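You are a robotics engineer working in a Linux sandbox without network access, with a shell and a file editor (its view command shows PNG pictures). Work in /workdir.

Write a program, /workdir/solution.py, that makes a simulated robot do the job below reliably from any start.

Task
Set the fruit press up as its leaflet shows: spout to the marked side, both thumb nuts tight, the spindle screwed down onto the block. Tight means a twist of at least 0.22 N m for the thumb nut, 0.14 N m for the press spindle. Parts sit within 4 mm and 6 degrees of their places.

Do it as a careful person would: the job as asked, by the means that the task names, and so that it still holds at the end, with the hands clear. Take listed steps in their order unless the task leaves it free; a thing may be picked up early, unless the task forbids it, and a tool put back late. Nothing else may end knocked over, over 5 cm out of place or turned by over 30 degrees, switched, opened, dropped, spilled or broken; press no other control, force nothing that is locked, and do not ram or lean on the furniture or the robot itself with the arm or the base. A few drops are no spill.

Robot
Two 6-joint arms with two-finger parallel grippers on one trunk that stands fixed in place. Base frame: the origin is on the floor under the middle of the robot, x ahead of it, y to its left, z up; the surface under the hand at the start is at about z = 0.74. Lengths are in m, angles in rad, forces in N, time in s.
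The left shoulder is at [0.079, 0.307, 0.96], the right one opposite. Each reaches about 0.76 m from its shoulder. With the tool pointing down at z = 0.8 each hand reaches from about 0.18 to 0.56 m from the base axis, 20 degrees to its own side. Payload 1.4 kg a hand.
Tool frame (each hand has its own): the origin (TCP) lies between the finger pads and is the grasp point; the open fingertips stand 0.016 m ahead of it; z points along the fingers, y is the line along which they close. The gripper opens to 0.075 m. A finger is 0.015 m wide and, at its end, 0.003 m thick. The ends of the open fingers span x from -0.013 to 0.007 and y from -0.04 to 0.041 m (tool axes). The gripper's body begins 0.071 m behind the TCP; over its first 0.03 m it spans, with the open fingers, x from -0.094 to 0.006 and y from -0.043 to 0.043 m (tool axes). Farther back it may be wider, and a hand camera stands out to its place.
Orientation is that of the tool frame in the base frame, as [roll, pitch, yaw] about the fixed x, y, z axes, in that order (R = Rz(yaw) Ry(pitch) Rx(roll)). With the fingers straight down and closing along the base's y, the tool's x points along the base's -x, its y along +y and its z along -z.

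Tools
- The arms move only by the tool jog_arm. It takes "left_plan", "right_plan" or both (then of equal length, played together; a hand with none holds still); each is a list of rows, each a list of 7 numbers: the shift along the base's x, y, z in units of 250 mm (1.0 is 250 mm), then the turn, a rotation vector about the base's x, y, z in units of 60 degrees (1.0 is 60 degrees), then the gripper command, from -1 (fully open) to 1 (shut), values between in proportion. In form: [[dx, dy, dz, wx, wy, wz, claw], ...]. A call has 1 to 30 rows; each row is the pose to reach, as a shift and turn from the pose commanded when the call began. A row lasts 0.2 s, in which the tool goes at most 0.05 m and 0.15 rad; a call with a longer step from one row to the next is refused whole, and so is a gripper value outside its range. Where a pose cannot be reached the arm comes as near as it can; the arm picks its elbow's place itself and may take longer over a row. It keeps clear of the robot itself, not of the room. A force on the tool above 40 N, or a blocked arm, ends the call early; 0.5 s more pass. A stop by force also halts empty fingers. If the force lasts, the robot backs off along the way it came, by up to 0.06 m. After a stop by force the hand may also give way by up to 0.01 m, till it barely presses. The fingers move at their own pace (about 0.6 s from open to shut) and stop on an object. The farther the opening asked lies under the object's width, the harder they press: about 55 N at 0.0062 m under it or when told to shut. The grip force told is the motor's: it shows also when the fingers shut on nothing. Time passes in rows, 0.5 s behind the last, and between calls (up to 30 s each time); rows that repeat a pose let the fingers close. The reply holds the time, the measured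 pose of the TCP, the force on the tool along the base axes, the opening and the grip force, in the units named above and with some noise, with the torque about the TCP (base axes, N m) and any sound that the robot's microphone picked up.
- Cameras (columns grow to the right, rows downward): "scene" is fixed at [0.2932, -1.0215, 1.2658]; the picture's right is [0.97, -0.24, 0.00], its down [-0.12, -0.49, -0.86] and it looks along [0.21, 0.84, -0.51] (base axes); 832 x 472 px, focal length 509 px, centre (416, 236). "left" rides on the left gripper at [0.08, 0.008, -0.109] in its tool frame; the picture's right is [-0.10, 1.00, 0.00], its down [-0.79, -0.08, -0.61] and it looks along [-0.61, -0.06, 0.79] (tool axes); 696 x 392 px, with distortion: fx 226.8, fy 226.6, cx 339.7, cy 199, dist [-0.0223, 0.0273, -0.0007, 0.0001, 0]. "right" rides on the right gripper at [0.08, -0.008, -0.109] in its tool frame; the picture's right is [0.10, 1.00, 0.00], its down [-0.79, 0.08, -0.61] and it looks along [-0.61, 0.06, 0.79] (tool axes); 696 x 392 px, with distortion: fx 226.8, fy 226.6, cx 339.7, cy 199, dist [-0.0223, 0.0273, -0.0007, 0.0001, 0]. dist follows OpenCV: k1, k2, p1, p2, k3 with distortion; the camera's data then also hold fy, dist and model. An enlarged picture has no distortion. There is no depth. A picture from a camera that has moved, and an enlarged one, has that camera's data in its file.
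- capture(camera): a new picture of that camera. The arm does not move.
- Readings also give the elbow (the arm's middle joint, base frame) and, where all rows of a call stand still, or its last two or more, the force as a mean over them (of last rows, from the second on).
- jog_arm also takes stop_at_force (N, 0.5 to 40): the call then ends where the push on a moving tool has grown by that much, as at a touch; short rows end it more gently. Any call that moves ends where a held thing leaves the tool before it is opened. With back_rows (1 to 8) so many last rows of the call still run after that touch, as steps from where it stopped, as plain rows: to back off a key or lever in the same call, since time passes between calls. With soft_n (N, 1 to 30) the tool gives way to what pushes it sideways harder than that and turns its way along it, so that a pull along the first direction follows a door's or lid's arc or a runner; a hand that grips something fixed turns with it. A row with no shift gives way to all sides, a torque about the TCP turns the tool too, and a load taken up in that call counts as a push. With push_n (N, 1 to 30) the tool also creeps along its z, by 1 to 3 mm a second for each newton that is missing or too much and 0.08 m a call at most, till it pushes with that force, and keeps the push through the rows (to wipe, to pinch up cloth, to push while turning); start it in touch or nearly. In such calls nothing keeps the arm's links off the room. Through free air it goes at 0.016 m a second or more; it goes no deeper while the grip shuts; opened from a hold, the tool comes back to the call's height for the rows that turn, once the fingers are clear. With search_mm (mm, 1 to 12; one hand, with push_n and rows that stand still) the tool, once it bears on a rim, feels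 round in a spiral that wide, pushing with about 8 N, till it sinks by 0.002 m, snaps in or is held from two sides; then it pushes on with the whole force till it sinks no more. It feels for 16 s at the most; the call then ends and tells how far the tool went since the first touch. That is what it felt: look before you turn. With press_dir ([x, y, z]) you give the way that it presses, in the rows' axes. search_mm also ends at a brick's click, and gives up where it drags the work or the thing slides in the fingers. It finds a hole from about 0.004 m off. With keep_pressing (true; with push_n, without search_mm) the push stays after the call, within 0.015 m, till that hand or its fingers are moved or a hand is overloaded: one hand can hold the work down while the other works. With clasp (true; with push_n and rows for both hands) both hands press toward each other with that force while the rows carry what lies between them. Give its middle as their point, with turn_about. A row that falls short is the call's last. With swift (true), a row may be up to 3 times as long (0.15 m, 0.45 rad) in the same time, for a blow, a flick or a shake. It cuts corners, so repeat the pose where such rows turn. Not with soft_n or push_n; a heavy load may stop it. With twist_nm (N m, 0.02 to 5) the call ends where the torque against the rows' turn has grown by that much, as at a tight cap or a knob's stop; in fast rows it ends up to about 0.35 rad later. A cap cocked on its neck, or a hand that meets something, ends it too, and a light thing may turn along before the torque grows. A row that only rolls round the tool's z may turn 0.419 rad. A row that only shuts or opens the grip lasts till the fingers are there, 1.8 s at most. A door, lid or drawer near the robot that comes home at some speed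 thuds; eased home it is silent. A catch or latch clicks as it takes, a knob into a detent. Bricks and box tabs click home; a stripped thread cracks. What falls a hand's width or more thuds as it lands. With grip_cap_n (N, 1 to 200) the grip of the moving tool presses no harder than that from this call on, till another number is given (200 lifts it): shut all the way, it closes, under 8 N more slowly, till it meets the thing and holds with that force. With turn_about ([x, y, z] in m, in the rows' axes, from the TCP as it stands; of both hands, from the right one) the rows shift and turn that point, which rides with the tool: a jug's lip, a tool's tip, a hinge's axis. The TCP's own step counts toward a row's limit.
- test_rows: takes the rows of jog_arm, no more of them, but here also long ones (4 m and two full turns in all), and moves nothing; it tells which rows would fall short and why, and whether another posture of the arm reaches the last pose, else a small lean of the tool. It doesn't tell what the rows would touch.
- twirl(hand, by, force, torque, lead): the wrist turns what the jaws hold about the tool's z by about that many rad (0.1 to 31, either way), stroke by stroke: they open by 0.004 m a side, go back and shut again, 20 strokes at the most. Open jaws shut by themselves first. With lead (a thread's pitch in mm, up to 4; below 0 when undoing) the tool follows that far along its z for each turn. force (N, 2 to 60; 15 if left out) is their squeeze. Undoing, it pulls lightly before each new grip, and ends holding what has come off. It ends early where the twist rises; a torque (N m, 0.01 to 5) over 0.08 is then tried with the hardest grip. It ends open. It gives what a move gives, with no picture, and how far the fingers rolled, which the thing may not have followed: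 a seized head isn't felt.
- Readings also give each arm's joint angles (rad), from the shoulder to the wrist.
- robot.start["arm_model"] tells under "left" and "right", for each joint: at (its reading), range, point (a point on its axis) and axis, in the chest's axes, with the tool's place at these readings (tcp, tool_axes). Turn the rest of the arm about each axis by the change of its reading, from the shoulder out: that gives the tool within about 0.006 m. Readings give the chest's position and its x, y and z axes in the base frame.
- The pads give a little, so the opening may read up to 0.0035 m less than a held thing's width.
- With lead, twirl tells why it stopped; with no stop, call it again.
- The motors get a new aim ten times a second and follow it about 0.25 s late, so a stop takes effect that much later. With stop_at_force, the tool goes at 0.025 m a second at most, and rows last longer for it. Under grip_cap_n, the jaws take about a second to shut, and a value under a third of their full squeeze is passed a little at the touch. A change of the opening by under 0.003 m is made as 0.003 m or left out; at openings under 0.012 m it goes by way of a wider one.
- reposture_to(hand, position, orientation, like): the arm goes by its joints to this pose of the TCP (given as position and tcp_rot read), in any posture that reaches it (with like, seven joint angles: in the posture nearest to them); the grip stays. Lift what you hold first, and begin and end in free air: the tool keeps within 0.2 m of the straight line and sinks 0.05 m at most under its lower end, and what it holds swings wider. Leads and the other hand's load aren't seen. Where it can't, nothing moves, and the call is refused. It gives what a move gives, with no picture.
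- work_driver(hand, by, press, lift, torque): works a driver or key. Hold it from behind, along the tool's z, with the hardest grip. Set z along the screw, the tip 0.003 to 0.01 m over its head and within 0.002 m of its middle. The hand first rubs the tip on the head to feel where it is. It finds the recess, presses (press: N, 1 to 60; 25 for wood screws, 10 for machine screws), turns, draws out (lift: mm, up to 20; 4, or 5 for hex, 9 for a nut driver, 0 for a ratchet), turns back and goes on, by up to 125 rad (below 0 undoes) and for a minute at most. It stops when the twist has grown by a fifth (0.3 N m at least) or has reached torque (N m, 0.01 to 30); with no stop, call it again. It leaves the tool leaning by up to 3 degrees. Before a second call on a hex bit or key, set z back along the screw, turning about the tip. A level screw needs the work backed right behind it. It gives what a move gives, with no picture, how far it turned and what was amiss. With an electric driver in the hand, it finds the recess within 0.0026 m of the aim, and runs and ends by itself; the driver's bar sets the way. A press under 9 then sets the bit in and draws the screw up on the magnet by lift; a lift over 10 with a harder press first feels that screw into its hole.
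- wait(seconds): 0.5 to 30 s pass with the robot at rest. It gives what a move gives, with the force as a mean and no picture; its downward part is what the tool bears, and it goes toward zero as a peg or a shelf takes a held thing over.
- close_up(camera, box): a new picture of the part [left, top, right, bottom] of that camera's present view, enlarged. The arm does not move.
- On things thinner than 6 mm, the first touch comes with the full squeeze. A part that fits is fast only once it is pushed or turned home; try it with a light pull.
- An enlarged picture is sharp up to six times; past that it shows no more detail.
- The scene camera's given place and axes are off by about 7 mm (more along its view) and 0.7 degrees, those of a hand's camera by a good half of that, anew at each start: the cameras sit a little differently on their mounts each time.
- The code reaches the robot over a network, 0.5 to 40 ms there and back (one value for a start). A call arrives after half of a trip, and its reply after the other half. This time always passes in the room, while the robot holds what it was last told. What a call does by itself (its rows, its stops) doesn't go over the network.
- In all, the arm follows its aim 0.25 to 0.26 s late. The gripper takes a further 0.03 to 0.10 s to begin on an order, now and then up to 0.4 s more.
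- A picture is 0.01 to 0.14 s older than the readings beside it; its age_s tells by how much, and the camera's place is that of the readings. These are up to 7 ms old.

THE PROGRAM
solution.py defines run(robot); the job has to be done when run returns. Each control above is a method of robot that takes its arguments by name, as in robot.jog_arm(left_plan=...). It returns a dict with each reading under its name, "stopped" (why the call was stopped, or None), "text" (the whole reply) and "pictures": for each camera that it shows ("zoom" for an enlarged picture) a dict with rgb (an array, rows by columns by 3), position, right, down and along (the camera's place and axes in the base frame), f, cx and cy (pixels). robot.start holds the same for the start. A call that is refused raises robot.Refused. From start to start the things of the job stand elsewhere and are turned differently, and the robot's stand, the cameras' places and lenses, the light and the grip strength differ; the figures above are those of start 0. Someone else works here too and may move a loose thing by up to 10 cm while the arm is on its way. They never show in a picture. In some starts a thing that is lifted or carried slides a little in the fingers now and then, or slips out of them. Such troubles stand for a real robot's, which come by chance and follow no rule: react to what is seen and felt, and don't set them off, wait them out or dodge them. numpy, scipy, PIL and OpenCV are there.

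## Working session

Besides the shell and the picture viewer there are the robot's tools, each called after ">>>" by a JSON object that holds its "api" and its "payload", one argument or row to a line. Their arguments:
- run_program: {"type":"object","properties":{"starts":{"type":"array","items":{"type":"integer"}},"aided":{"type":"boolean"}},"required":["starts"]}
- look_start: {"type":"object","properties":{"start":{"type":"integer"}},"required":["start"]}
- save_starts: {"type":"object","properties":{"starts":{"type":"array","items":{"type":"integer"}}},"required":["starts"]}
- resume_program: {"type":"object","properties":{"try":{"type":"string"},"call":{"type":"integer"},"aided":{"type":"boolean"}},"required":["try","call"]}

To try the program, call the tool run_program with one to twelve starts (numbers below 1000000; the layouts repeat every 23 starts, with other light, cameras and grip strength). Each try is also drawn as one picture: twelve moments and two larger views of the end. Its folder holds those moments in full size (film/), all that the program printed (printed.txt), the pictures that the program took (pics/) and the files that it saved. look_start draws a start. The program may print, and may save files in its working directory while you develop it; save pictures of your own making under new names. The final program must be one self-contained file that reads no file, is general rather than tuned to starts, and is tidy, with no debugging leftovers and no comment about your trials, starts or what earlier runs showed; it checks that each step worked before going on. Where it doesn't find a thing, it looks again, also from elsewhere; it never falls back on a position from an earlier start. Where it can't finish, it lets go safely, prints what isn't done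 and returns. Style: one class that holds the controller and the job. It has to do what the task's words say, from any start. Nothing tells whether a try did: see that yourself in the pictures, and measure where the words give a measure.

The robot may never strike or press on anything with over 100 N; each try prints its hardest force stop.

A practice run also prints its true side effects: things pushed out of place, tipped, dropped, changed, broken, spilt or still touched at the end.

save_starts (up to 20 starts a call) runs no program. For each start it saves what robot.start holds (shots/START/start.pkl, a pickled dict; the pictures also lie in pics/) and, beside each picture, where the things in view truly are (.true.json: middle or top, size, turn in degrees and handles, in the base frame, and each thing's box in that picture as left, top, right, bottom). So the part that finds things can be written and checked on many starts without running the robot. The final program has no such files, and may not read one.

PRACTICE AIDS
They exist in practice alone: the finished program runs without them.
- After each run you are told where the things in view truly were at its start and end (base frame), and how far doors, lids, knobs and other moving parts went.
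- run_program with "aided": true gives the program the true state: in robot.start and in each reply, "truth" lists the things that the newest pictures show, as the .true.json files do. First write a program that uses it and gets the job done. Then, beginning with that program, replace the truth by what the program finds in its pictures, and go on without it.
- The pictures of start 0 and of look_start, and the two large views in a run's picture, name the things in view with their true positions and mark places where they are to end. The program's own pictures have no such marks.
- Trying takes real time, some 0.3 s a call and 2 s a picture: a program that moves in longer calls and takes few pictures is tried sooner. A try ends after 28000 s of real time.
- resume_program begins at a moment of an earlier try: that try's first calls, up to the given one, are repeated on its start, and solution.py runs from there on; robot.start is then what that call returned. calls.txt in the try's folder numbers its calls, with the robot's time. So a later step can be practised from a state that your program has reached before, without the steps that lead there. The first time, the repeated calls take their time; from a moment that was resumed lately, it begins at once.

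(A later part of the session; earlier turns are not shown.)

```bash
cd /workdir; cat src/c_arm.py src/d_vision.py
```

```text
# The arm. Joints: base, shoulder, elbow, wrist pitch, wrist swing, roll.

LINKS = (("z", (0.02, 0, 0)), ("y", (0, 0, 0.264)), ("y", (-0.06, 0, 0.245)),
         ("y", (0, 0, 0.074)), ("x", (0, 0, 0)), ("z", (0.044, 0, 0.1663)))
LOWEST = np.array([-2.5, -1.536, 0.48, -1.536, -1.45, -2.059])
HIGHEST = np.array([2.5, 2.059, 3.054, 1.536, 1.45, 2.059])
# An arm's errors: six zero errors, six sags, the shift and turn of its stand, the turn of its camera.
USUAL_ERRORS = np.array([0] * 6 + [0, 0.03, -0.02, 0.09, 0.07, 0] + [0, 0, 0, 0, -0.015, 0] + [0] * 3)
ERROR_SPREAD = np.array([0.003, 0.015, 0.02, 0.05, 0.03, 0.04, 0.001, 0.015, 0.03, 0.05, 0.07, 0.001,
                         0.015, 0.007, 0.007, 0.006, 0.009, 0.007, 0.007, 0.007, 0.007])
FULL_GAPE = 0.075
PINCH = np.array([-0.001, 0, 0.009])


def finger(side):
    tip = [(0.006, 0, 0.016), (-0.004, 0, 0.016), (0.006, 0.0035, 0.016), (-0.004, 0.003, 0.016)]
    knee = [(0.007, 0, -0.0145), (-0.034, 0, -0.0145), (0.007, 0.0074, -0.0145), (-0.034, 0.007, -0.0145)]
    root = [(0.007, 0.003, -0.066), (0.007, 0.027, -0.066), (0.007, 0.022, -0.05), (-0.094, 0, -0.066),
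            (-0.094, 0.018, -0.066), (-0.094, 0, -0.046), (-0.094, 0.018, -0.046), (-0.045, 0.027, -0.066)]
    return shape(hull(np.multiply(tip + knee, [1, side, 1])) + hull(np.multiply(knee + root, [1, side, 1])))


def fingertips():
    """The outlines of the open fingers as the hand's camera sees them."""
    strokes = [((0.006, 0.0035, 0.015), (0.007, 0.00735, -0.0145), 20),
               ((0.007, 0.00735, -0.0145), (0.007, 0.0133, -0.03), 12),
               ((-0.0025, 0, 0.015), (-0.0209, 0, -0.005), 16),
               ((0.006, 0.0007, 0.016), (0.006, 0.0023, 0.016), 4)]
    return shape([edge for side in (-1, 1) for start, end, count in strokes
                  for edge in line(start, end, count, np.diag([1, side, 1, 1]) @ shift(y=FULL_GAPE / 2))])


FINGERS = {side: finger(side) for side in (-1, 1)}
FINGERTIPS = fingertips()
ARM_SHAPES = {
    2: shape(tube(0.035, 0.02, 0.27, place=shift(x=-0.06))),
    3: shape(tube(0.036, -0.04, 0.06) + tube(0.038, -0.115, -0.02, place=shift(z=0.07) @ ACROSS)),
    6: shape(box((-0.094, -0.043, -0.086), (0.006, 0.043, -0.06)) + tube(0.03, -0.2, -0.075, place=shift(x=-0.044))
             + tube(0.018, -0.125, -0.075, place=shift(x=-0.086))
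             + tube(0.008, -0.02, 0.065, place=shift(z=-0.116) @ ACROSS), pad=0.004),
}
CAMERA_SHAPE = shape(box((-0.015, -0.014, -0.026), (0.015, 0.014, 0.001)), pad=0.004)
TRUNK = shape(box((-0.08, -0.46, 0.8), (0.183, 0.46, 0.868)) + tube(0.035, 0.8, 1.6, place=shift(x=-0.02)))


def camera_mount(hand):
    return turn("z", 0.0976 * SIDE[hand]) @ shift(x=0.0805, z=-0.109) @ turn("y", -0.6588) @ turn("z", PI / 2)


def shoulder(hand):
    return shift(0.06, 0.3 * SIDE[hand], 0.96)


def links(hand, joints):
    """The frames of the six joints and of the tool."""
    pose, frames = shoulder(hand), []
    for index, (axis, reach) in enumerate(LINKS):
        frames.append(pose @ turn(axis, joints[..., index]))
        pose = frames[-1] @ shift(*reach)
    return frames + [pose]


def solve(hand, tool):
    """The joint angles for a tool pose; the elbow comes out straight where it is out of reach."""
    wrist = apply(tool, -np.array(LINKS[5][1]))[..., 0, :] - shoulder(hand)[:3, 3]
    base = np.arctan2(wrist[..., 1], wrist[..., 0])
    axes = turn("z", -base) @ tool
    pitch = np.arctan2(axes[..., 0, 2], axes[..., 2, 2]) % (2 * PI)
    out = np.hypot(wrist[..., 0], wrist[..., 1]) - 0.02 - 0.074 * np.sin(pitch)
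    up = wrist[..., 2] - 0.074 * np.cos(pitch)
    upper, fore = 0.264, np.hypot(0.06, 0.245)
    bend = np.arccos(np.clip((out ** 2 + up ** 2 - upper ** 2 - fore ** 2) / (2 * upper * fore), -1, 1))
    lift = np.arctan2(out, up) - np.arctan2(fore * np.sin(bend), upper + fore * np.cos(bend))
    elbow = bend + np.arctan2(0.06, 0.245)
    return np.stack([base, lift, elbow, pitch - lift - elbow, -np.arcsin(np.clip(axes[..., 1, 2], -1, 1)),
                     np.arctan2(axes[..., 1, 0], axes[..., 1, 1])], -1)


def slack(joints):
    return np.minimum(joints - LOWEST, HIGHEST - joints).min(-1)


def levers(frames):
    """The lever of the hand's weight about each joint."""
    weight = apply(frames[5], (0, 0, 0.04))[..., 0, :]
    return np.stack([-np.cross(frame[..., :3, "xyz".index(axis)], weight - frame[..., :3, 3])[..., 2]
                     for frame, (axis, _) in zip(frames, LINKS)], -1)


def pinch(point, heading, tilt):
    """The tool pose that pinches a point, jaws level, the fingers tilted toward the heading."""
    return shift(*point) @ turn("z", heading) @ turn("y", PI - np.asarray(tilt)) @ shift(*-PINCH)


def sagged(hand, joints, errors):
    """By how much the joints stand off their readings: zero errors, and sag under the hand's weight."""
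    return errors[:6] + errors[6:12] * levers(links(hand, joints))


def stand(hand, errors):
    return nudge(shoulder(hand), errors[12:18]) @ inv(shoulder(hand))


def true_links(hand, joints, errors):
    """The frames of the joints and of the tool where they truly are at these readings."""
    return stand(hand, errors) @ np.array(links(hand, joints + sagged(hand, joints, errors)))


def clearance(movers, obstacles, floor=TABLE_Z):
    """The room (up to 0.06) that shapes have among obstacles, for each of their stacked poses."""
    points = np.concatenate([apply(poses, form["balls"][:, :3]) for form, poses in movers], -2)
    radii = np.concatenate([form["balls"][:, 3] for form, _ in movers])
    room = np.minimum(points[..., 2] - floor, 0.06 + radii)
    squares = np.einsum("...i,...i", points, points)
    for form, pose in obstacles:
        middle = apply(pose, form["middle"])[0]
        near = squares - 2 * points @ middle + middle @ middle < (form["radius"] + 0.06 + radii) ** 2
        if near.any():
            room[near] = np.minimum(room[near], distance(form, apply(inv(pose), points[near])))
    return (room - radii).min(-1)


def lazy_path(lengths, passable):
    """The shortest way from node 0 to node 1 whose edges are all passable, or None."""
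    checked = set()
    while True:
        total, previous = dijkstra(csr_matrix(lengths), indices=1, return_predecessors=True)
        if np.isinf(total[0]):
            return None
        path = [0]
        while path[-1] != 1:
            path.append(previous[path[-1]])
        fresh = [edge for edge in zip(path, path[1:]) if edge not in checked]
        barred = [edge for edge in fresh if not passable(*edge)]
        if not barred:
            return path
        checked.update(fresh)
        for a, b in barred:
            lengths[a, b] = lengths[b, a] = 0
# Matching a shape's edges to a picture.

def features(rgb):
    """Brightness and two colour differences, on a log scale so that the light matters little."""
    red, green, blue = cv2.split(np.log(cv2.GaussianBlur(rgb.astype(np.float32), (0, 0), 0.8) + 25))
    return np.dstack([(red + green + blue) / 3, 1.5 * (red - green), 1.3 * ((red + green) / 2 - blue)])


def project(picture, points):
    local = apply(inv(picture["pose"]), points)
    return local[..., :2] / np.maximum(local[..., 2:], 1e-3) * picture["f"] + picture["centre"]


def sample(image, pixels):
    return cv2.remap(image, pixels.astype(np.float32), None, cv2.INTER_LINEAR, borderMode=cv2.BORDER_REPLICATE)


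def in_view(picture, pixels):
    return ((pixels > 3) & (pixels < np.array(picture["rgb"].shape[1::-1]) - 4)).all(-1)


def blocked(bodies, eye, points, pad=0.001):
    result = np.zeros(len(points), bool)
    rays = unit(points - eye)
    for form, pose in bodies:
        middle = apply(pose, form["middle"])[0] - eye
        near = np.flatnonzero(middle @ middle - np.maximum(rays @ middle, 0) ** 2 < (form["radius"] + 0.005) ** 2)
        if len(near):
            local = inv(pose)
            result[near] |= hidden(form, apply(local, eye)[0], apply(local, points[near]), pad)
    return result


def outline(picture, form, pose, bodies):
    """The edge points of a shape that the picture shows: places, pixels and normals."""
    eye = picture["pose"][:3, 3]
    points, tangents = contours(form, apply(inv(pose), eye)[0])
    points, tangents = apply(pose, points), tangents @ pose[:3, :3].T
    pixels = project(picture, points)
    seen = in_view(picture, pixels) & (abs((tangents * unit(points - eye)).sum(1)) < 0.985)
    seen[seen] = ~(blocked([(form, pose)], eye, points[seen], -0.0004) | blocked(bodies, eye, points[seen]))
    along = unit(project(picture, points[seen] + 1e-4 * tangents[seen]) - pixels[seen])
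    return points[seen], pixels[seen], along[:, ::-1] * [-1, 1]


def crossings(picture, pixels, normals, reach):
    """Where edges cross each normal within reach (pixels), and how clear they are (0 to 1)."""
    track = pixels[:, None] + np.arange(-reach - 2, reach + 3)[:, None] * normals[:, None]
    sideways = (normals[:, ::-1] * [1.5, -1.5])[:, None]
    profile = sum(sample(picture["features"], track + k * sideways) for k in (-1, 0, 1))
    slope = norm(profile[:, 2:] - profile[:, :-2], axis=2) / 6
    before, here, after = slope[:, :-2], slope[:, 1:-1], slope[:, 2:]
    peak = (here > before) & (here >= after)
    places = np.arange(-reach, reach + 1) + peak * 0.5 * (before - after) / np.minimum(before - 2 * here + after, -1e-9)
    return places, peak * here ** 2 / (here ** 2 + 0.04 ** 2)


def edge_tensor(picture, blur):
    image = cv2.GaussianBlur(picture["features"], (0, 0), blur)
    across, down = (cv2.Sobel(image, -1, dx, 1 - dx) * max(1, blur) / 8 for dx in (1, 0))
    tensor = np.dstack([(across * across).sum(2), (across * down).sum(2), (down * down).sum(2)])
    total = tensor[..., :1] + tensor[..., 2:]
    return tensor / np.sqrt((total + 1e-9) * (total + 0.04 ** 2))


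def slide(picture, form, pose, bodies, reach):
    """Shifts a pose across the view, by up to reach (m), to where its outline lies on edges best."""
    points, pixels, normals = outline(picture, form, pose, bodies)
    if len(points) < 12:
        return pose
    scale = picture["f"] / apply(inv(picture["pose"]), points)[:, 2].mean()
    stride = max(1.0, reach * scale / 22)
    steps = np.arange(-22, 23) * stride
    steps = np.stack(np.meshgrid(steps, steps), -1).reshape(-1, 2)
    steps = steps[norm(steps, axis=1) <= reach * scale + 1]
    some = slice(None, None, len(points) // 250 + 1)
    tensor = sample(edge_tensor(picture, 0.7 * stride), pixels[some, None] + steps)
    x, y = normals[some].T[..., None]
    match = np.square(tensor[..., 0] * x * x + 2 * tensor[..., 1] * x * y + tensor[..., 2] * y * y).mean(0)
    best = steps[np.argmax(match * (1 - 0.1 * (norm(steps, axis=1) / (reach * scale + 1)) ** 2))]
    eye, middle = picture["pose"][:3, 3], points.mean(0)
    moved = middle + picture["pose"][:3, :2] @ best / scale
    return shift(*(eye + unit(moved - eye) * norm(middle - eye) - middle)) @ pose


def match(pictures, form, guess, doubt, bodies=(), reach=0.0, widths=(9, 6, 4, 3, 2, 2), start=None):
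    """Fits a shape's pose to the edges in pictures, given a guess and its covariance.

    Gives the pose, its covariance and the share of its outline that lies on edges.
    """
    pose = guess if start is None else start
    pose = slide(pictures[0], form, pose, bodies, reach) if reach else pose
    prior = inv(doubt)
    for width in widths:
        rows = []
        for picture in pictures:
            points, pixels, normals = outline(picture, form, pose, bodies)
            if len(points):
                local = apply(inv(picture["pose"]), points)
                slope = np.c_[normals, -(normals * local[:, :2]).sum(1) / local[:, 2]] * picture["f"] / local[:, 2:]
                slope = slope @ picture["pose"][:3, :3].T
                rows.append((np.c_[slope, np.cross(points - pose[:3, 3], slope)],
                             *crossings(picture, pixels, normals, width + 2)))
        if sum(len(row[0]) for row in rows) < 20:
            return guess, doubt, 0.0
        jacobian, places, strengths = (np.vstack(column) for column in zip(*rows))
        step, pull = np.zeros(6), prior @ gap(pose, guess)
        for sigma in width / np.array([2, 2.5, 3]):
            misses = places - (jacobian @ step)[:, None]
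            weights = strengths * np.exp(-0.5 * (misses / sigma) ** 2)
            weights /= (weights.sum(1, keepdims=True) + 0.15) * 9 * sigma ** 2
            information = jacobian.T @ (jacobian * weights.sum(1, keepdims=True)) + prior
            step = np.linalg.solve(information, jacobian.T @ (weights * places).sum(1) + pull)
        pose = nudge(pose, step)
    tolerance = np.maximum(1.0, 0.0003 * norm(jacobian[:, :3], axis=1, keepdims=True))
    return pose, inv(information), (strengths * np.exp(-0.5 * (misses / tolerance) ** 2)).max(1).mean()




def seek(picture, form, guess, doubt, bodies, reach, tries=8, enough=0.66):
    """Matches a shape from its guessed pose and, unless that fits well, from poses around it."""
    best = match([picture], form, guess, doubt, bodies, reach)
    for offset in np.random.default_rng(0).multivariate_normal(np.zeros(6), doubt, tries):
        if best[2] < enough:
            fit = match([picture], form, guess, doubt, bodies, reach, (14, 9, 6, 4, 3, 2, 2), nudge(guess, offset))
            best = max(best, fit, key=lambda each: each[2])
    return best
```

```bash
cd /workdir; cat src/e_grips.py src/f_hands.py
```

```text
# How the parts are gripped and where they go.

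TILTS = np.radians([-30, -20, -10, 0, 10, 20, 30, 40, 45, 50])
ANY_WAY = turn("z", np.arange(24) * PI / 12)
FINE_WAYS = turn("z", np.arange(96) * PI / 48)
EITHER_WAY = turn("z", np.array([0, PI]))
ONE_WAY = EYE[None]
RUN_UP, LIFT, HOVER = 0.05, 0.035, 0.015
ROUGH, DETOUR = 1.5, 3.5
EXITS = unit(np.array([(0, 0, 1), (0, -0.6, 0.8), (0, -0.9, 0.4), (0, -1, 0)]))[:, None] * np.arange(9)[:, None] * 0.02


def grips(poses, width, penalty=0.0):
    """Tool poses in a part's axes, each with the width between the jaws and a cost."""
    return [(pose, width, penalty) for pose in poses]


def wall_grips(radius, z, bearings, width):
    return [grip for bearing in np.radians(bearings) for side in (-1, 1)
            for grip in grips(turn("z", bearing) @ pinch((radius, 0, z), side * PI / 2, TILTS[2:]), width)]


def beam_grips():
    """Level grips across the beam, and grips that lean outward to fetch it from afar."""
    level = [grip for x in (-0.06, -0.045, -0.03, -0.015, 0, 0.02, 0.04)
             for grip in grips(pinch((x, 0, 0.012), 0, TILTS), 0.036, 300 * x * x)]
    leaning = [grip for x in (-0.06, -0.03, 0, 0.03, 0.06) for lean in np.radians([-21, -17, -12, -7, 7, 12, 17, 21])
               for grip in grips(shift(x, 0, 0.008 + 0.03 * abs(lean)) @ turn("x", lean) @ pinch((0, 0, 0), 0, TILTS[1:8:2]),
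                                 0.036, ROUGH + 8 * abs(lean) + 300 * x * x)]
    return level + leaning


def spindle_grips():
    """Grips on the shank, and grips on the handle to fetch it from afar."""
    tilts = np.radians([-105, -90, -75, -60, -50, -40, 60, 70, 80, 90, 100, 110, 120, 130, 140])
    shank = shift(z=0.047) @ turn("z", np.radians([[75], [90], [105]])) @ pinch((0, 0, 0), 0, tilts) @ shift(z=-0.003)
    handle = np.vstack([shift(z=BAR_Z) @ turn("x", -PI / 2) @ turn("z", way) @ shift(x, 0, 0.003) @ turn("z", skew)
                        @ pinch((0, 0, 0), 0, TILTS[4:]) for way in (0, PI) for x in (-0.021, 0.021) for skew in (-0.4, 0, 0.4)])
    return grips(shank.reshape(-1, 4, 4), 0.012) + grips(handle, 0.013, ROUGH)


def handling(name, choices, turns, on, at, depth, sag=0.0):
    """How a part is handled: its grips, the turns that leave it alike, what it sits on, where, and how deep in."""
    poses, widths, penalties = (np.array(column) for column in zip(*choices))
    return dict(name=name, grips=poses, widths=widths, penalties=penalties, gape=min(widths.max() + 0.02, FULL_GAPE),
                turns=turns, seatings=ANY_WAY if name == "spindle" else turns, on=on, at=at, depth=depth,
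                sag=sag, spare=1.0)


def lying(name):
    """The pose in which a part rests on the table, around the origin."""
    return shift(z=0.008) @ turn("x", np.radians(85)) @ shift(z=-0.048) if name == "spindle" else EYE


def squeezed(name, pose):
    """A part's pose in the tool's axes once the flat jaws have turned it to fit them."""
    by_handle = name == "spindle" and apply(inv(pose), PINCH)[0, 2] > 0.07
    for axis in (0, 2) if name == "beam" else (0,) if by_handle else (2,):
        spin = -np.arcsin(pose[1, axis]) * unit(np.cross(pose[:3, axis], (0, 1, 0)))
        pose = nudge(shift(*PINCH), np.r_[0, 0, 0, spin]) @ shift(*-PINCH) @ pose
    return pose


NUT_GRIPS = grips(pinch((0, 0, 0.0155), 0, TILTS), 0.033)
PARTS = {part["name"]: part for part in (
    handling("pan", wall_grips(0.0645, 0.0145, range(-60, 241, 15), 0.003), ONE_WAY, "frame", shift(z=0.026), 0.011),
    handling("basket", wall_grips(0.0476, 0.076, [0], 0.007), ANY_WAY, "pan", shift(z=0.03), 0.018, 0.012),
    handling("plate", grips(pinch((0, 0, 0.0235), 0, TILTS), 0.025), ANY_WAY, "basket", shift(z=0.092), 0.023),
    handling("block", grips(pinch((0, 0, 0.02), 0, TILTS), 0.048), ANY_WAY, "plate", shift(z=0.104), 0.016),
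    handling("beam", beam_grips(), EITHER_WAY, "frame", shift(z=0.156), 0.036, 0.015),
    handling("nut 1", NUT_GRIPS, ANY_WAY, "frame", shift(-POST_X, 0, 0.186), 0.006),
    handling("nut 2", NUT_GRIPS, ANY_WAY, "frame", shift(POST_X, 0, 0.186), 0.006),
    handling("spindle", spindle_grips(), EITHER_WAY, "beam", shift(z=0.148), 0.03),
)}
NUT_THREAD = dict(grip=0.0155, travel=0.008, pitch=0.0015, gape=0.053, squeeze=28, twist=0.42, spans=(15, 18, 22, 26, 30))
THREADS = {"nut 1": NUT_THREAD, "nut 2": NUT_THREAD,
           "spindle": dict(grip=BAR_Z, travel=0.012, pitch=0.003, gape=FULL_GAPE, squeeze=28, twist=0.3, spans=(21,))}
MARGIN = 0.02
ROW_UNITS = np.repeat([0.25, PI / 3], 3)
EFFORT = np.array([0.5, 0.4, 0.35, 0.25, 0.2, 0.25])


class Press:
    """The controller of both arms and the job of setting the press up."""

    def __init__(self, robot):
        self.robot, self.reading = robot, robot.start
        self.random = np.random.default_rng(0)
        self.places, self.sights = {}, []
        self.held = dict.fromkeys(SIDE)
        self.gape = dict.fromkeys(SIDE, FULL_GAPE)
        self.errors = dict.fromkeys(SIDE, USUAL_ERRORS)
        self.lenses = {hand: robot.start["pictures"][hand] for hand in SIDE}
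        self.mounts = {hand: camera_mount(hand) for hand in SIDE}
        self.first_joints = {hand: self.joints(hand) for hand in SIDE}
        self.aims = {hand: self.read_pose(hand) for hand in SIDE}

    # Where the arms are.

    def read_pose(self, hand):
        spin = Rotation.from_euler("xyz", self.reading[hand + "_tcp_rot"])
        return rigid(spin.as_matrix(), self.reading[hand + "_position"])

    def joints(self, hand):
        return solve(hand, self.read_pose(hand))

    def tool(self, hand, joints=None):
        return true_links(hand, self.joints(hand) if joints is None else joints, self.errors[hand])[-1]

    def joints_for(self, hand, tools):
        """The joint readings at which the tool truly stands at these poses."""
        errors = self.errors[hand]
        joints = solve(hand, inv(stand(hand, errors)) @ tools)
        return joints - sagged(hand, joints - sagged(hand, joints, errors), errors)

    def mount(self, hand):
        return nudge(EYE, np.r_[0, 0, 0, self.errors[hand][18:]]) @ self.mounts[hand]

    def arm(self, hand, joints=None, gape=None, load=None):
        """The shapes and poses of an arm and of what it holds."""
        frames = true_links(hand, self.joints(hand) if joints is None else joints, self.errors[hand])
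        gape = self.reading[hand + "_grip_width"] if gape is None else gape
        load = load or self.held[hand]
        bodies = [(form, frames[index]) for index, form in ARM_SHAPES.items()]
        bodies += [(form, frames[-1] @ shift(y=side * gape / 2)) for side, form in FINGERS.items()]
        bodies.append((CAMERA_SHAPE, frames[-1] @ self.mounts[hand]))
        return bodies + ([(SHAPES[load[0]], frames[-1] @ load[1])] if load else [])

    def things(self, *without):
        bodies = [(SHAPES[name], pose) for name, pose in self.places.items() if name not in without]
        return bodies + [(TRUNK, EYE)]

    # Moving.

    def play(self, hand, path, gapes=None, **options):
        """Sends an arm through joint angles, one row each. Tells whether it ended at the twist asked for."""
        poses = links(hand, path)[-1]
        gapes = np.broadcast_to(self.gape[hand] if gapes is None else gapes, len(poses))
        for first in range(0, len(poses), 30):
            part = slice(first, first + 30)
            before = self.read_pose(hand)
            rows = np.c_[gap(before, poses[part]) / ROW_UNITS, 1 - 2 * gapes[part] / FULL_GAPE]
            self.gape[hand] = gapes[part][-1]
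            self.reading = self.robot.jog_arm(**{hand + "_plan": rows.tolist()}, **options)
            reached = self.read_pose(hand) if "out of reach" in self.reading["text"] else poses[part][-1]
            self.aims[hand] = nudge(self.aims[hand], gap(before, reached))
            if self.reading["stopped"]:
                self.aims[hand] = self.read_pose(hand)
                if "left the tool" in self.reading["stopped"]:
                    self.held[hand] = None
                elif "twist_nm" in options:
                    return True
                raise InterruptedError(self.reading["stopped"])
        return False

    def paced(self, hand, corners, pace, obstacles=None):
        """Rows along a path of joint angles, easing in and out, and slower where obstacles are near."""
        fine = np.vstack([np.linspace(a, b, 30) for a, b in zip(corners, corners[1:])])
        tools = links(hand, fine)[-1]
        steps = gap(tools[:-1], tools[1:])
        rows = np.max([norm(steps[:, :3], axis=1) / 0.04, norm(steps[:, 3:], axis=1) / 0.125,
                       abs(np.diff(fine, axis=0)).max(1) / 0.2], 0)
        if obstacles:
            rows /= np.clip(clearance(self.arm(hand, fine[1:]), obstacles) / 0.04, 0.3, 1)
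        rows = np.r_[0, np.cumsum(rows + 1e-9)] / pace
        count = np.arange(1, int(rows[-1]) + 4)
        marks = np.cumsum(np.minimum(np.minimum(count, count[::-1]), 2.5))
        return np.stack([np.interp(marks / marks[-1] * rows[-1], rows, column) for column in fine.T], -1)

    def glide(self, hand, goal, pace=0.4, **options):
        """Moves the tool in a straight line."""
        corners = self.joints_for(hand, blend(self.tool(hand), goal, 8))
        return self.play(hand, self.paced(hand, corners, pace), **options)

    def settle(self, hand, goal, tolerance=0.0006):
        """Takes up what friction has left between the tool and its goal."""
        for _ in range(5):
            miss = gap(self.tool(hand), goal)
            if norm(miss[:3]) < tolerance and norm(miss[3:]) < 15 * tolerance:
                return
            if norm(miss[:3]) > 0.004 or norm(miss[3:]) > 0.04:
                self.glide(hand, goal, 0.2)
            else:
                self.play(hand, self.joints_for(hand, goal)[None])

    def relax(self, hand):
        """Takes back the lead that the command has gained on the tool, under a load or against a stop."""
        now = self.read_pose(hand)
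        lead = gap(self.aims[hand], now)
        size = max(norm(lead[:3]) / 0.02, norm(lead[3:]) / 0.1)
        if size > 0.15:
            self.play(hand, solve(hand, nudge(now, np.linspace(0.25, 1, 4)[:, None] * lead / max(size, 1))))

    def jaws(self, hand, gape, **options):
        self.play(hand, np.tile(self.joints(hand), (2, 1)), gape, **options)
        return self.reading[hand + "_grip_width"]

    def waypoints(self, hand, ends):
        """Poses to pass through on a way: above and short of its ends, and scattered about."""
        axis = shift(*shoulder(hand)[:2, 3])
        tools = []
        for end in inv(axis) @ self.tool(hand, ends):
            tools.append(rigid(np.eye(3), EXITS[:, 1:].reshape(-1, 3) @ self.places["frame"][:3, :3].T) @ end)
            bearing, out = np.arctan2(end[1, 3], end[0, 3]), np.hypot(end[0, 3], end[1, 3])
            level = turn("z", -bearing) @ end
            back, up = (grid.ravel() for grid in np.meshgrid([0, 0.04, 0.09, 0.15], [0.02, 0.05, 0.09, 0.14, 0.2]))
            tools.append(turn("z", bearing) @ shift(x=-back, z=up) @ level)
            swing, reach, height, twist = self.random.uniform((-1, 0.2, 0.82, -1.4), (1, 0.55, 1.08, 1.4), (200, 4)).T
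            twisted = rigid((turn("z", twist) @ level)[:, :3, :3], np.tile(level[:3, 3], (200, 1)))
            tools.append(turn("z", bearing + swing) @ shift(x=reach - out, z=height - end[2, 3]) @ twisted)
        joints = self.joints_for(hand, axis @ np.vstack(tools))
        return joints[slack(joints) > 0.02]

    def route(self, hand, goal, margin, widening):
        """Joint angles to pass through to a goal, or None. The room kept widens from that at its ends to the margin."""
        obstacles = self.things() + self.arm(OTHER[hand])
        gape = max(self.gape[hand], self.reading[hand + "_grip_width"])
        ends = np.array([self.joints(hand), goal])
        rooms = clearance(self.arm(hand, ends, gape), obstacles)
        tips = self.tool(hand, ends)[:, :3, 3]

        def fits(joints):
            bodies = self.arm(hand, joints, gape)
            away = norm(bodies[2][1][:, None, :3, 3] - tips, axis=2)
            need = np.minimum(np.minimum(0.8 * rooms, rooms) - 0.002 + widening * away, margin).min(1)
            upright = not self.held[hand] or self.held[hand][0] == "spindle" or bodies[-1][1][:, 2, 2] > upright_limit
            return (clearance(bodies, obstacles) >= need) & upright

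        def passable(a, b):
            return fits(np.linspace(a, b, int(norm((b - a) * EFFORT) / 0.011) + 3)).all()

        upright_limit = self.arm(hand, ends)[-1][1][:, 2, 2].min() - 0.07
        if passable(*ends):
            return ends
        nodes = self.waypoints(hand, ends)
        nodes = np.vstack([ends, nodes[fits(nodes)]])
        lengths = norm((nodes[:, None] - nodes) * EFFORT, axis=2) + 0.002
        near = lengths <= np.sort(lengths, axis=1)[:, [min(14, len(nodes) - 1)]]
        path = lazy_path(lengths * (near | near.T), lambda a, b: passable(nodes[a], nodes[b]))
        if path is None:
            return None
        corners = [0]
        while corners[-1] != 1:
            later = path[path.index(corners[-1]) + 1:]
            corners.append(next((b for b in later[:0:-1] if passable(nodes[corners[-1]], nodes[b])), later[0]))
        return nodes[corners]

    def travel(self, hand, goal, margin=MARGIN):
        """Takes an arm to joint angles. Tells whether it got there."""
        routes = (self.route(hand, goal, margin, widening) for widening in (0.15, 0.05, 0.02, 0.005))
        corners = next((route for route in routes if route is not None), None)
        if corners is None:
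            return False
        legs = zip(corners, corners[1:]) if self.held[hand] else [corners]
        for leg in legs:
            rows = self.paced(hand, leg, 0.75 if self.held[hand] else 1.0, self.things())
            self.play(hand, np.vstack([rows, leg[-1]]))
            if self.held[hand]:
                self.settle(hand, self.tool(hand, leg[-1]), 0.003)
        return True

    def park(self, hand):
        goal = np.array([0.15 * SIDE[hand], -0.55, 2.05, 1.35, 0, 0])
        return abs(self.joints(hand) - goal).max() < 0.1 or self.travel(hand, goal)
```

```bash
cd /workdir; cat src/g_sight.py src/k_screw.py
```

```text
    # Seeing.

    def picture(self, hand, point=None, radius=None):
        """A picture of a hand's camera, enlarged around a point if one is given."""
        lens, pose = self.lenses[hand], self.tool(hand) @ self.mount(hand)
        size = np.array(lens["rgb"].shape[1::-1])
        middle, half = size / 2, size / 2
        if point is not None:
            local = apply(inv(pose), point)[0]
            depth = max(local[2], 0.02)
            half = half * np.clip(radius * lens["f"] * norm(local) / depth ** 2 / half[1], 1 / 6, 1)
            middle = np.clip(local[:2] / depth * lens["f"] + [lens["cx"], lens["cy"]], half, size - half)
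        edges = np.r_[middle - half, middle + half].round().astype(int).tolist()
        shot = self.robot.close_up(camera=hand, box=edges)["pictures"]["zoom"]
        return dict(rgb=shot["rgb"], features=features(shot["rgb"]), f=shot["f"], pose=pose,
                    centre=np.array([shot["cx"], shot["cy"]]) - 0.5)

    def screens(self, hand, *without):
        """What may hide a thing from this hand's camera."""
        bodies = self.things(*without)
        for side in SIDE:
            arm = self.arm(side)
            bodies += (arm[2:5] if side == hand else arm[:6]) + (arm[6:] if self.held[side] and self.held[side][0] not in without else [])
        return bodies

    def view(self, hand, name, pose, unlike=(), beside=(), margin=0.03, with_frame=False):
        """Takes a hand's camera to where it sees a thing well, unlike the given eyes, and clear of beside."""
        form = SHAPES[name]
        point = apply(pose, form["middle"])[0]
        nearest = max(0.2, 2.2 * form["radius"])
        if with_frame:
            point, nearest = (point + 2 * apply(self.places["frame"], (0, 0, 0.09))[0]) / 3, 0.3
        low, high = (nearest, -PI, 0.4, -0.5, 0.3, -0.4), (nearest + 0.25, PI, 1.35, 0.5, 0.5, 0.4)
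        far, bearing, down, roll, up, aside = self.random.uniform(low, high, (5000, 6)).T
        cameras = (shift(*point) @ turn("z", bearing) @ turn("y", PI / 2 + down) @ turn("z", PI / 2 + roll)
                   @ shift(z=-far) @ turn("x", -up) @ turn("y", aside))
        joints = self.joints_for(hand, cameras @ inv(self.mount(hand)))
        costs = norm((joints - self.joints(hand)) * EFFORT, axis=1) + 2 * far + 0.5 * abs(down - 0.85)
        for eye in unlike:
            costs += np.exp(-(1 - abs(unit(cameras[:, :3, 3] - point) @ unit(eye - point))) / 0.2)
        order = np.flatnonzero(slack(joints) > 0.08)
        order = order[np.argsort(costs[order])[:240]]
        others = self.things(name) + self.arm(OTHER[hand]) + list(beside)
        order = order[clearance(self.arm(hand, joints[order]), others + [(form, pose)]) > margin][:50]
        points = apply(pose, form["points"][::len(form["points"]) // 40])
        for index in order:
            costs[index] += 1.5 * blocked(others, cameras[index, :3, 3], points).mean()
        return any(self.travel(hand, joints[index]) for index in order[np.argsort(costs[order])[:4]])

    def find_fingers(self, hand):
        """Measures how the camera sits on its mount, from where it sees the open fingertips."""
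        picture = self.picture(hand, apply(self.tool(hand), (0, 0, 0.006))[0], 0.036)
        picture["pose"] = mount = self.mounts[hand]
        guesses = shift(*np.outer(mount[:3, 2], np.linspace(-0.009, 0.009, 7)))
        tips, _, score = max((match([picture], FINGERTIPS, guess, spread(0.004, 0.004, 0.002, 0.002), reach=0.012)
                              for guess in guesses), key=lambda fit: fit[2])
        if score > 0.62:
            self.mounts[hand] = shift(*-tips[:3, 3]) @ mount
        return score

    def sight(self, hand, doubt, reach):
        """Looks at the frame, and corrects the arms' readings by what is seen."""
        frame = self.places["frame"]
        picture = self.picture(hand, apply(frame, (0, 0, 0.08))[0], 0.14)
        lever = frame[:3, 3] - picture["pose"][:3, 3]
        seen, covariance, score = seek(picture, SHAPES["frame"], frame, carried(doubt, lever),
                                       self.screens(hand, "frame"), reach, 16)
        if score > 0.55:
            covariance = covariance + carried(spread(0.0006, 0.0006, 0.0016, 0.0016), lever)
            self.sights.append((hand, self.joints(hand), inv(picture["pose"]) @ seen,
                                inv(np.linalg.cholesky(covariance))))
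            self.calibrate()
        return score

    def calibrate(self):
        """Fits both arms' errors and the frame's place to all the sights of the frame."""
        frame, count = self.places["frame"], len(ERROR_SPREAD)
        groups = {hand: [np.array(column) for column in zip(*(s[1:] for s in self.sights if s[0] == hand))]
                  for hand in SIDE}

        def unpack(values):
            errors = dict(zip(SIDE, USUAL_ERRORS + values[3:].reshape(2, count) * ERROR_SPREAD))
            return nudge(frame, np.r_[values[:2], 0, 0, 0, values[2]] * 0.1), errors

        def misses(values):
            place, errors = unpack(values)
            result = [values]
            for hand, first in self.first_joints.items():
                drift = true_links(hand, first, errors[hand])[-1] - links(hand, first)[-1]
                result.append(drift[:3, 3] / 0.006)
                if groups[hand]:
                    joints, seen, weights = groups[hand]
                    mount = nudge(EYE, np.r_[0, 0, 0, errors[hand][18:]]) @ self.mounts[hand]
                    cameras = true_links(hand, joints, errors[hand])[-1] @ mount
                    result.append((weights @ gap(place, cameras @ seen)[..., None]).ravel())
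            return np.concatenate(result)

        start = np.r_[0, 0, 0, np.ravel([(self.errors[hand] - USUAL_ERRORS) / ERROR_SPREAD for hand in SIDE])]
        fit = least_squares(misses, start, loss="soft_l1", f_scale=2.5, max_nfev=10)
        self.places["frame"], self.errors = unpack(fit.x)

    def learn_arm(self, hand):
        """Views the frame from several sides, so that the arm's errors become known."""
        eyes, count = [], 0
        for _ in range(9):
            self.view(hand, "frame", self.places["frame"], eyes, margin=0.04 if count else 0.055)
            eyes.append((self.tool(hand) @ self.mount(hand))[:3, 3])
            doubt = spread(0.005, 0.005, 0.015, 0.015) if count else spread(0.012, 0.012, 0.04, 0.05)
            count += self.sight(hand, doubt, 0.025 if count else 0.07) > 0.55
            if count == 5:
                return self.park(hand)
        raise RuntimeError("the press frame can't be made out")

    def close_look(self, hand, name, pose, slop=0.012):
        form = SHAPES[name]
        return self.picture(hand, apply(pose, form["middle"])[0], form["radius"] + slop)

    def look(self, hand, name, reach=0.015):
        """Finds a standing part near its known place. Tells whether it is there."""
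        guess = self.places[name]
        doubt = spread(0.6 * reach, 0.002, 0.08 if name == "spindle" else 0.006, 0.3 if "nut" in name else 0.08)
        pose, _, score = seek(self.close_look(hand, name, guess, reach), SHAPES[name], guess, doubt,
                              self.screens(hand, name), reach)
        self.note("look", hand, name, guess, pose, score)
        if score > 0.5:
            self.places[name] = pose
        return score > 0.5

    def bearing(self, hand):
        """The move that takes a camera from its reckoned place to where the frame shows it to be, with its covariance."""
        frame = self.places["frame"]
        picture = self.picture(hand, apply(frame, (0, 0, 0.095))[0], 0.135)
        doubt = carried(spread(0.003, 0.003, 0.006, 0.006), frame[:3, 3] - picture["pose"][:3, 3])
        seen, covariance, score = seek(picture, SHAPES["frame"], frame, doubt, self.screens(hand, "frame"), 0.008, 3, 0.6)
        self.note("bearing", hand, "frame", frame, seen, score)
        return (frame @ inv(seen), covariance) if score > 0.45 else (EYE, doubt)

    def gauge(self, name, guess, hands, doubt):
        """Measures a part's pose against the frame, with the cameras of these hands. None if it isn't seen."""
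        information, pull, scores = inv(doubt), np.zeros(6), []
        for hand in hands:
            fix, blur = self.bearing(hand)
            picture = self.close_look(hand, name, inv(fix) @ guess)
            picture["pose"] = fix @ picture["pose"]
            pose, covariance, score = seek(picture, SHAPES[name], guess, 2 * doubt, self.screens(hand, name), 0.01, 4, 0.6)
            self.note("gauge", hand, name, guess, pose, score)
            if score > 0.45:
                ray = np.r_[pose[:3, 3] - picture["pose"][:3, 3], 0, 0, 0]
                weight = inv(covariance + carried(blur, pose[:3, 3] - self.places["frame"][:3, 3])
                             + np.outer(ray, ray) * 0.005 ** 2 + spread(0.0001, 0.0001, 0.003, 0.003))
                information, pull = information + weight, pull + weight @ gap(guess, pose)
                scores.append(score)
        return nudge(guess, np.linalg.solve(information, pull)) if scores else None

    def note(self, *items):
        pass
    # Screwing.

    def sweep(self, name):
        """The hand, tilt and range of headings for strokes about a part's upright axis."""
        thread, step = THREADS[name], np.radians(5)
        headings = np.arange(-36, 36) * step
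        points = apply(self.seat_of(name), [(0, 0, thread["grip"]), (0, 0, thread["grip"] - thread["travel"])])
        tools = np.array([pinch(point, headings[:, None], TILTS) for point in points])
        options = []
        for hand in SIDE:
            joints = self.joints_for(hand, np.array([*tools, tools[0] @ shift(z=-0.03)]))
            free = slack(joints).min(0)
            costs = np.where(free > 0.03, 0.15 / (abs(free) + 0.05) + 0.5 * (1 - np.cos(TILTS)), np.inf)
            index = np.nonzero(np.isfinite(costs))
            if len(index[0]):
                bodies = self.arm(hand, joints[(slice(None), *index)], thread["gape"])
                room = clearance(bodies, self.things(name)).min(0)
                costs[index] += np.where(room > 0.002, 0.003 / (abs(room) + 1e-9), np.inf)
            for span in thread["spans"]:
                worst = np.max([np.roll(costs, -count, 0) for count in range(span + 1)], 0)
                last, tilt = np.unravel_index(np.argmin(worst), worst.shape)
                options.append((worst[last, tilt] + 25 / span, hand, TILTS[tilt], headings[last], span * step))
        if np.isinf(min(options)[0]):
            raise RuntimeError(f"no hand can turn the {name}")
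        self.note("sweep", name, min(options))
        return min(options)[1:]

    def twist(self, hand):
        """The torque that resists a clockwise turn about the upright axis through the pinch."""
        lever = -self.read_pose(hand)[:3, :3] @ PINCH
        return self.reading[hand + "_moment"][2] + np.cross(lever, self.reading[hand + "_contact_force"])[2]

    def swing(self, hand, point, tilt, heading, sink=0.0, **options):
        """Turns the tool about the upright axis through a point to a heading, sinking on the way."""
        share = np.linspace(0, 1, 13)
        start = heading + wrap(heading_of(self.tool(hand)) - heading)
        arc = shift(z=-sink * share) @ pinch(point, start + share * (heading - start), tilt)
        arc = nudge(arc, (1 - share[:, None]) ** 3 * gap(arc[0], self.tool(hand)))
        return self.play(hand, self.paced(hand, self.joints_for(hand, arc), 0.85 if options else 1.0), **options)

    def grip_point(self, hand, name):
        """Looks at a part on its thread, and tells where on the thread's axis to pinch it."""
        if not self.look(hand, name, 0.006):
            raise InterruptedError(f"the {name} is not on its thread")
        return apply(self.places[name], (0, 0, 0.02))[0] + [0, 0, THREADS[name]["grip"] - 0.02]

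    def screw(self, name):
        """Turns a part down its thread, stroke by stroke, till two strokes in a row end at the full twist."""
        thread = THREADS[name]
        hand, tilt, last, span = self.sweep(name)
        self.park(OTHER[hand])
        self.gape[hand] = thread["gape"]
        point = apply(self.places[name], (0, 0, thread["grip"]))[0]
        if not self.travel(hand, self.joints_for(hand, pinch(point, last + span / 2, tilt) @ shift(z=-0.03))):
            raise InterruptedError(f"no way to the {name}")
        point = self.grip_point(hand, name)
        self.glide(hand, pinch(point, last + span / 2, tilt), 0.3)
        point = self.grip_point(hand, name)
        turned, stops = 0.0, 0
        while stops < 2:
            if turned > 2 * PI * (thread["travel"] / thread["pitch"] + 3):
                raise InterruptedError(f"the {name} doesn't get tight")
            first = last + span
            if name == "spindle":
                first -= (first - yaw_of(self.places[name])) % (PI / 2)
            self.swing(hand, point, tilt, first)
            point = (point + self.grip_point(hand, name)) / 2
            if name == "spindle":
                first += wrap(yaw_of(self.places[name]) - first, PI / 2)
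            self.settle(hand, pinch(point, first, tilt), 0.002)
            if self.jaws(hand, 0, grip_cap_n=thread["squeeze"]) < 0.015:
                raise InterruptedError(f"the fingers missed the {name}")
            self.aims[hand] = self.read_pose(hand)
            end = max(last, first - PI / 2) if name == "spindle" and first > last + PI / 2 else last + 0.12 * (name == "spindle")
            sink = thread["pitch"] * (first - end) / (2 * PI)
            stopped = self.swing(hand, point, tilt, end, sink + 0.002, twist_nm=thread["twist"])
            angle = wrap(first - heading_of(self.tool(hand)))
            self.note("stroke", hand, name, angle, stopped, self.twist(hand), point[2] - thread["grip"] - TABLE_Z)
            self.relax(hand)
            self.jaws(hand, thread["gape"])
            sink = thread["pitch"] * angle / (2 * PI)
            point[2] -= sink
            self.places[name] = self.places[name] @ shift(z=-sink) @ turn("z", -angle)
            turned, stops = turned + angle, stops + 1 if stopped else 0
        left = self.grip_point(hand, name)[2] - thread["grip"] - self.seat_of(name)[2, 3] + thread["travel"]
        self.note("tight", name, turned / (2 * PI), left)
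        self.hook(hand, name, point, tilt, last, span)
        self.glide(hand, self.tool(hand) @ shift(z=-RUN_UP), 0.3)
        if left > 0.0035:
            raise InterruptedError(f"the {name} binds before it is down")

    def hook(self, *items):
        pass
```

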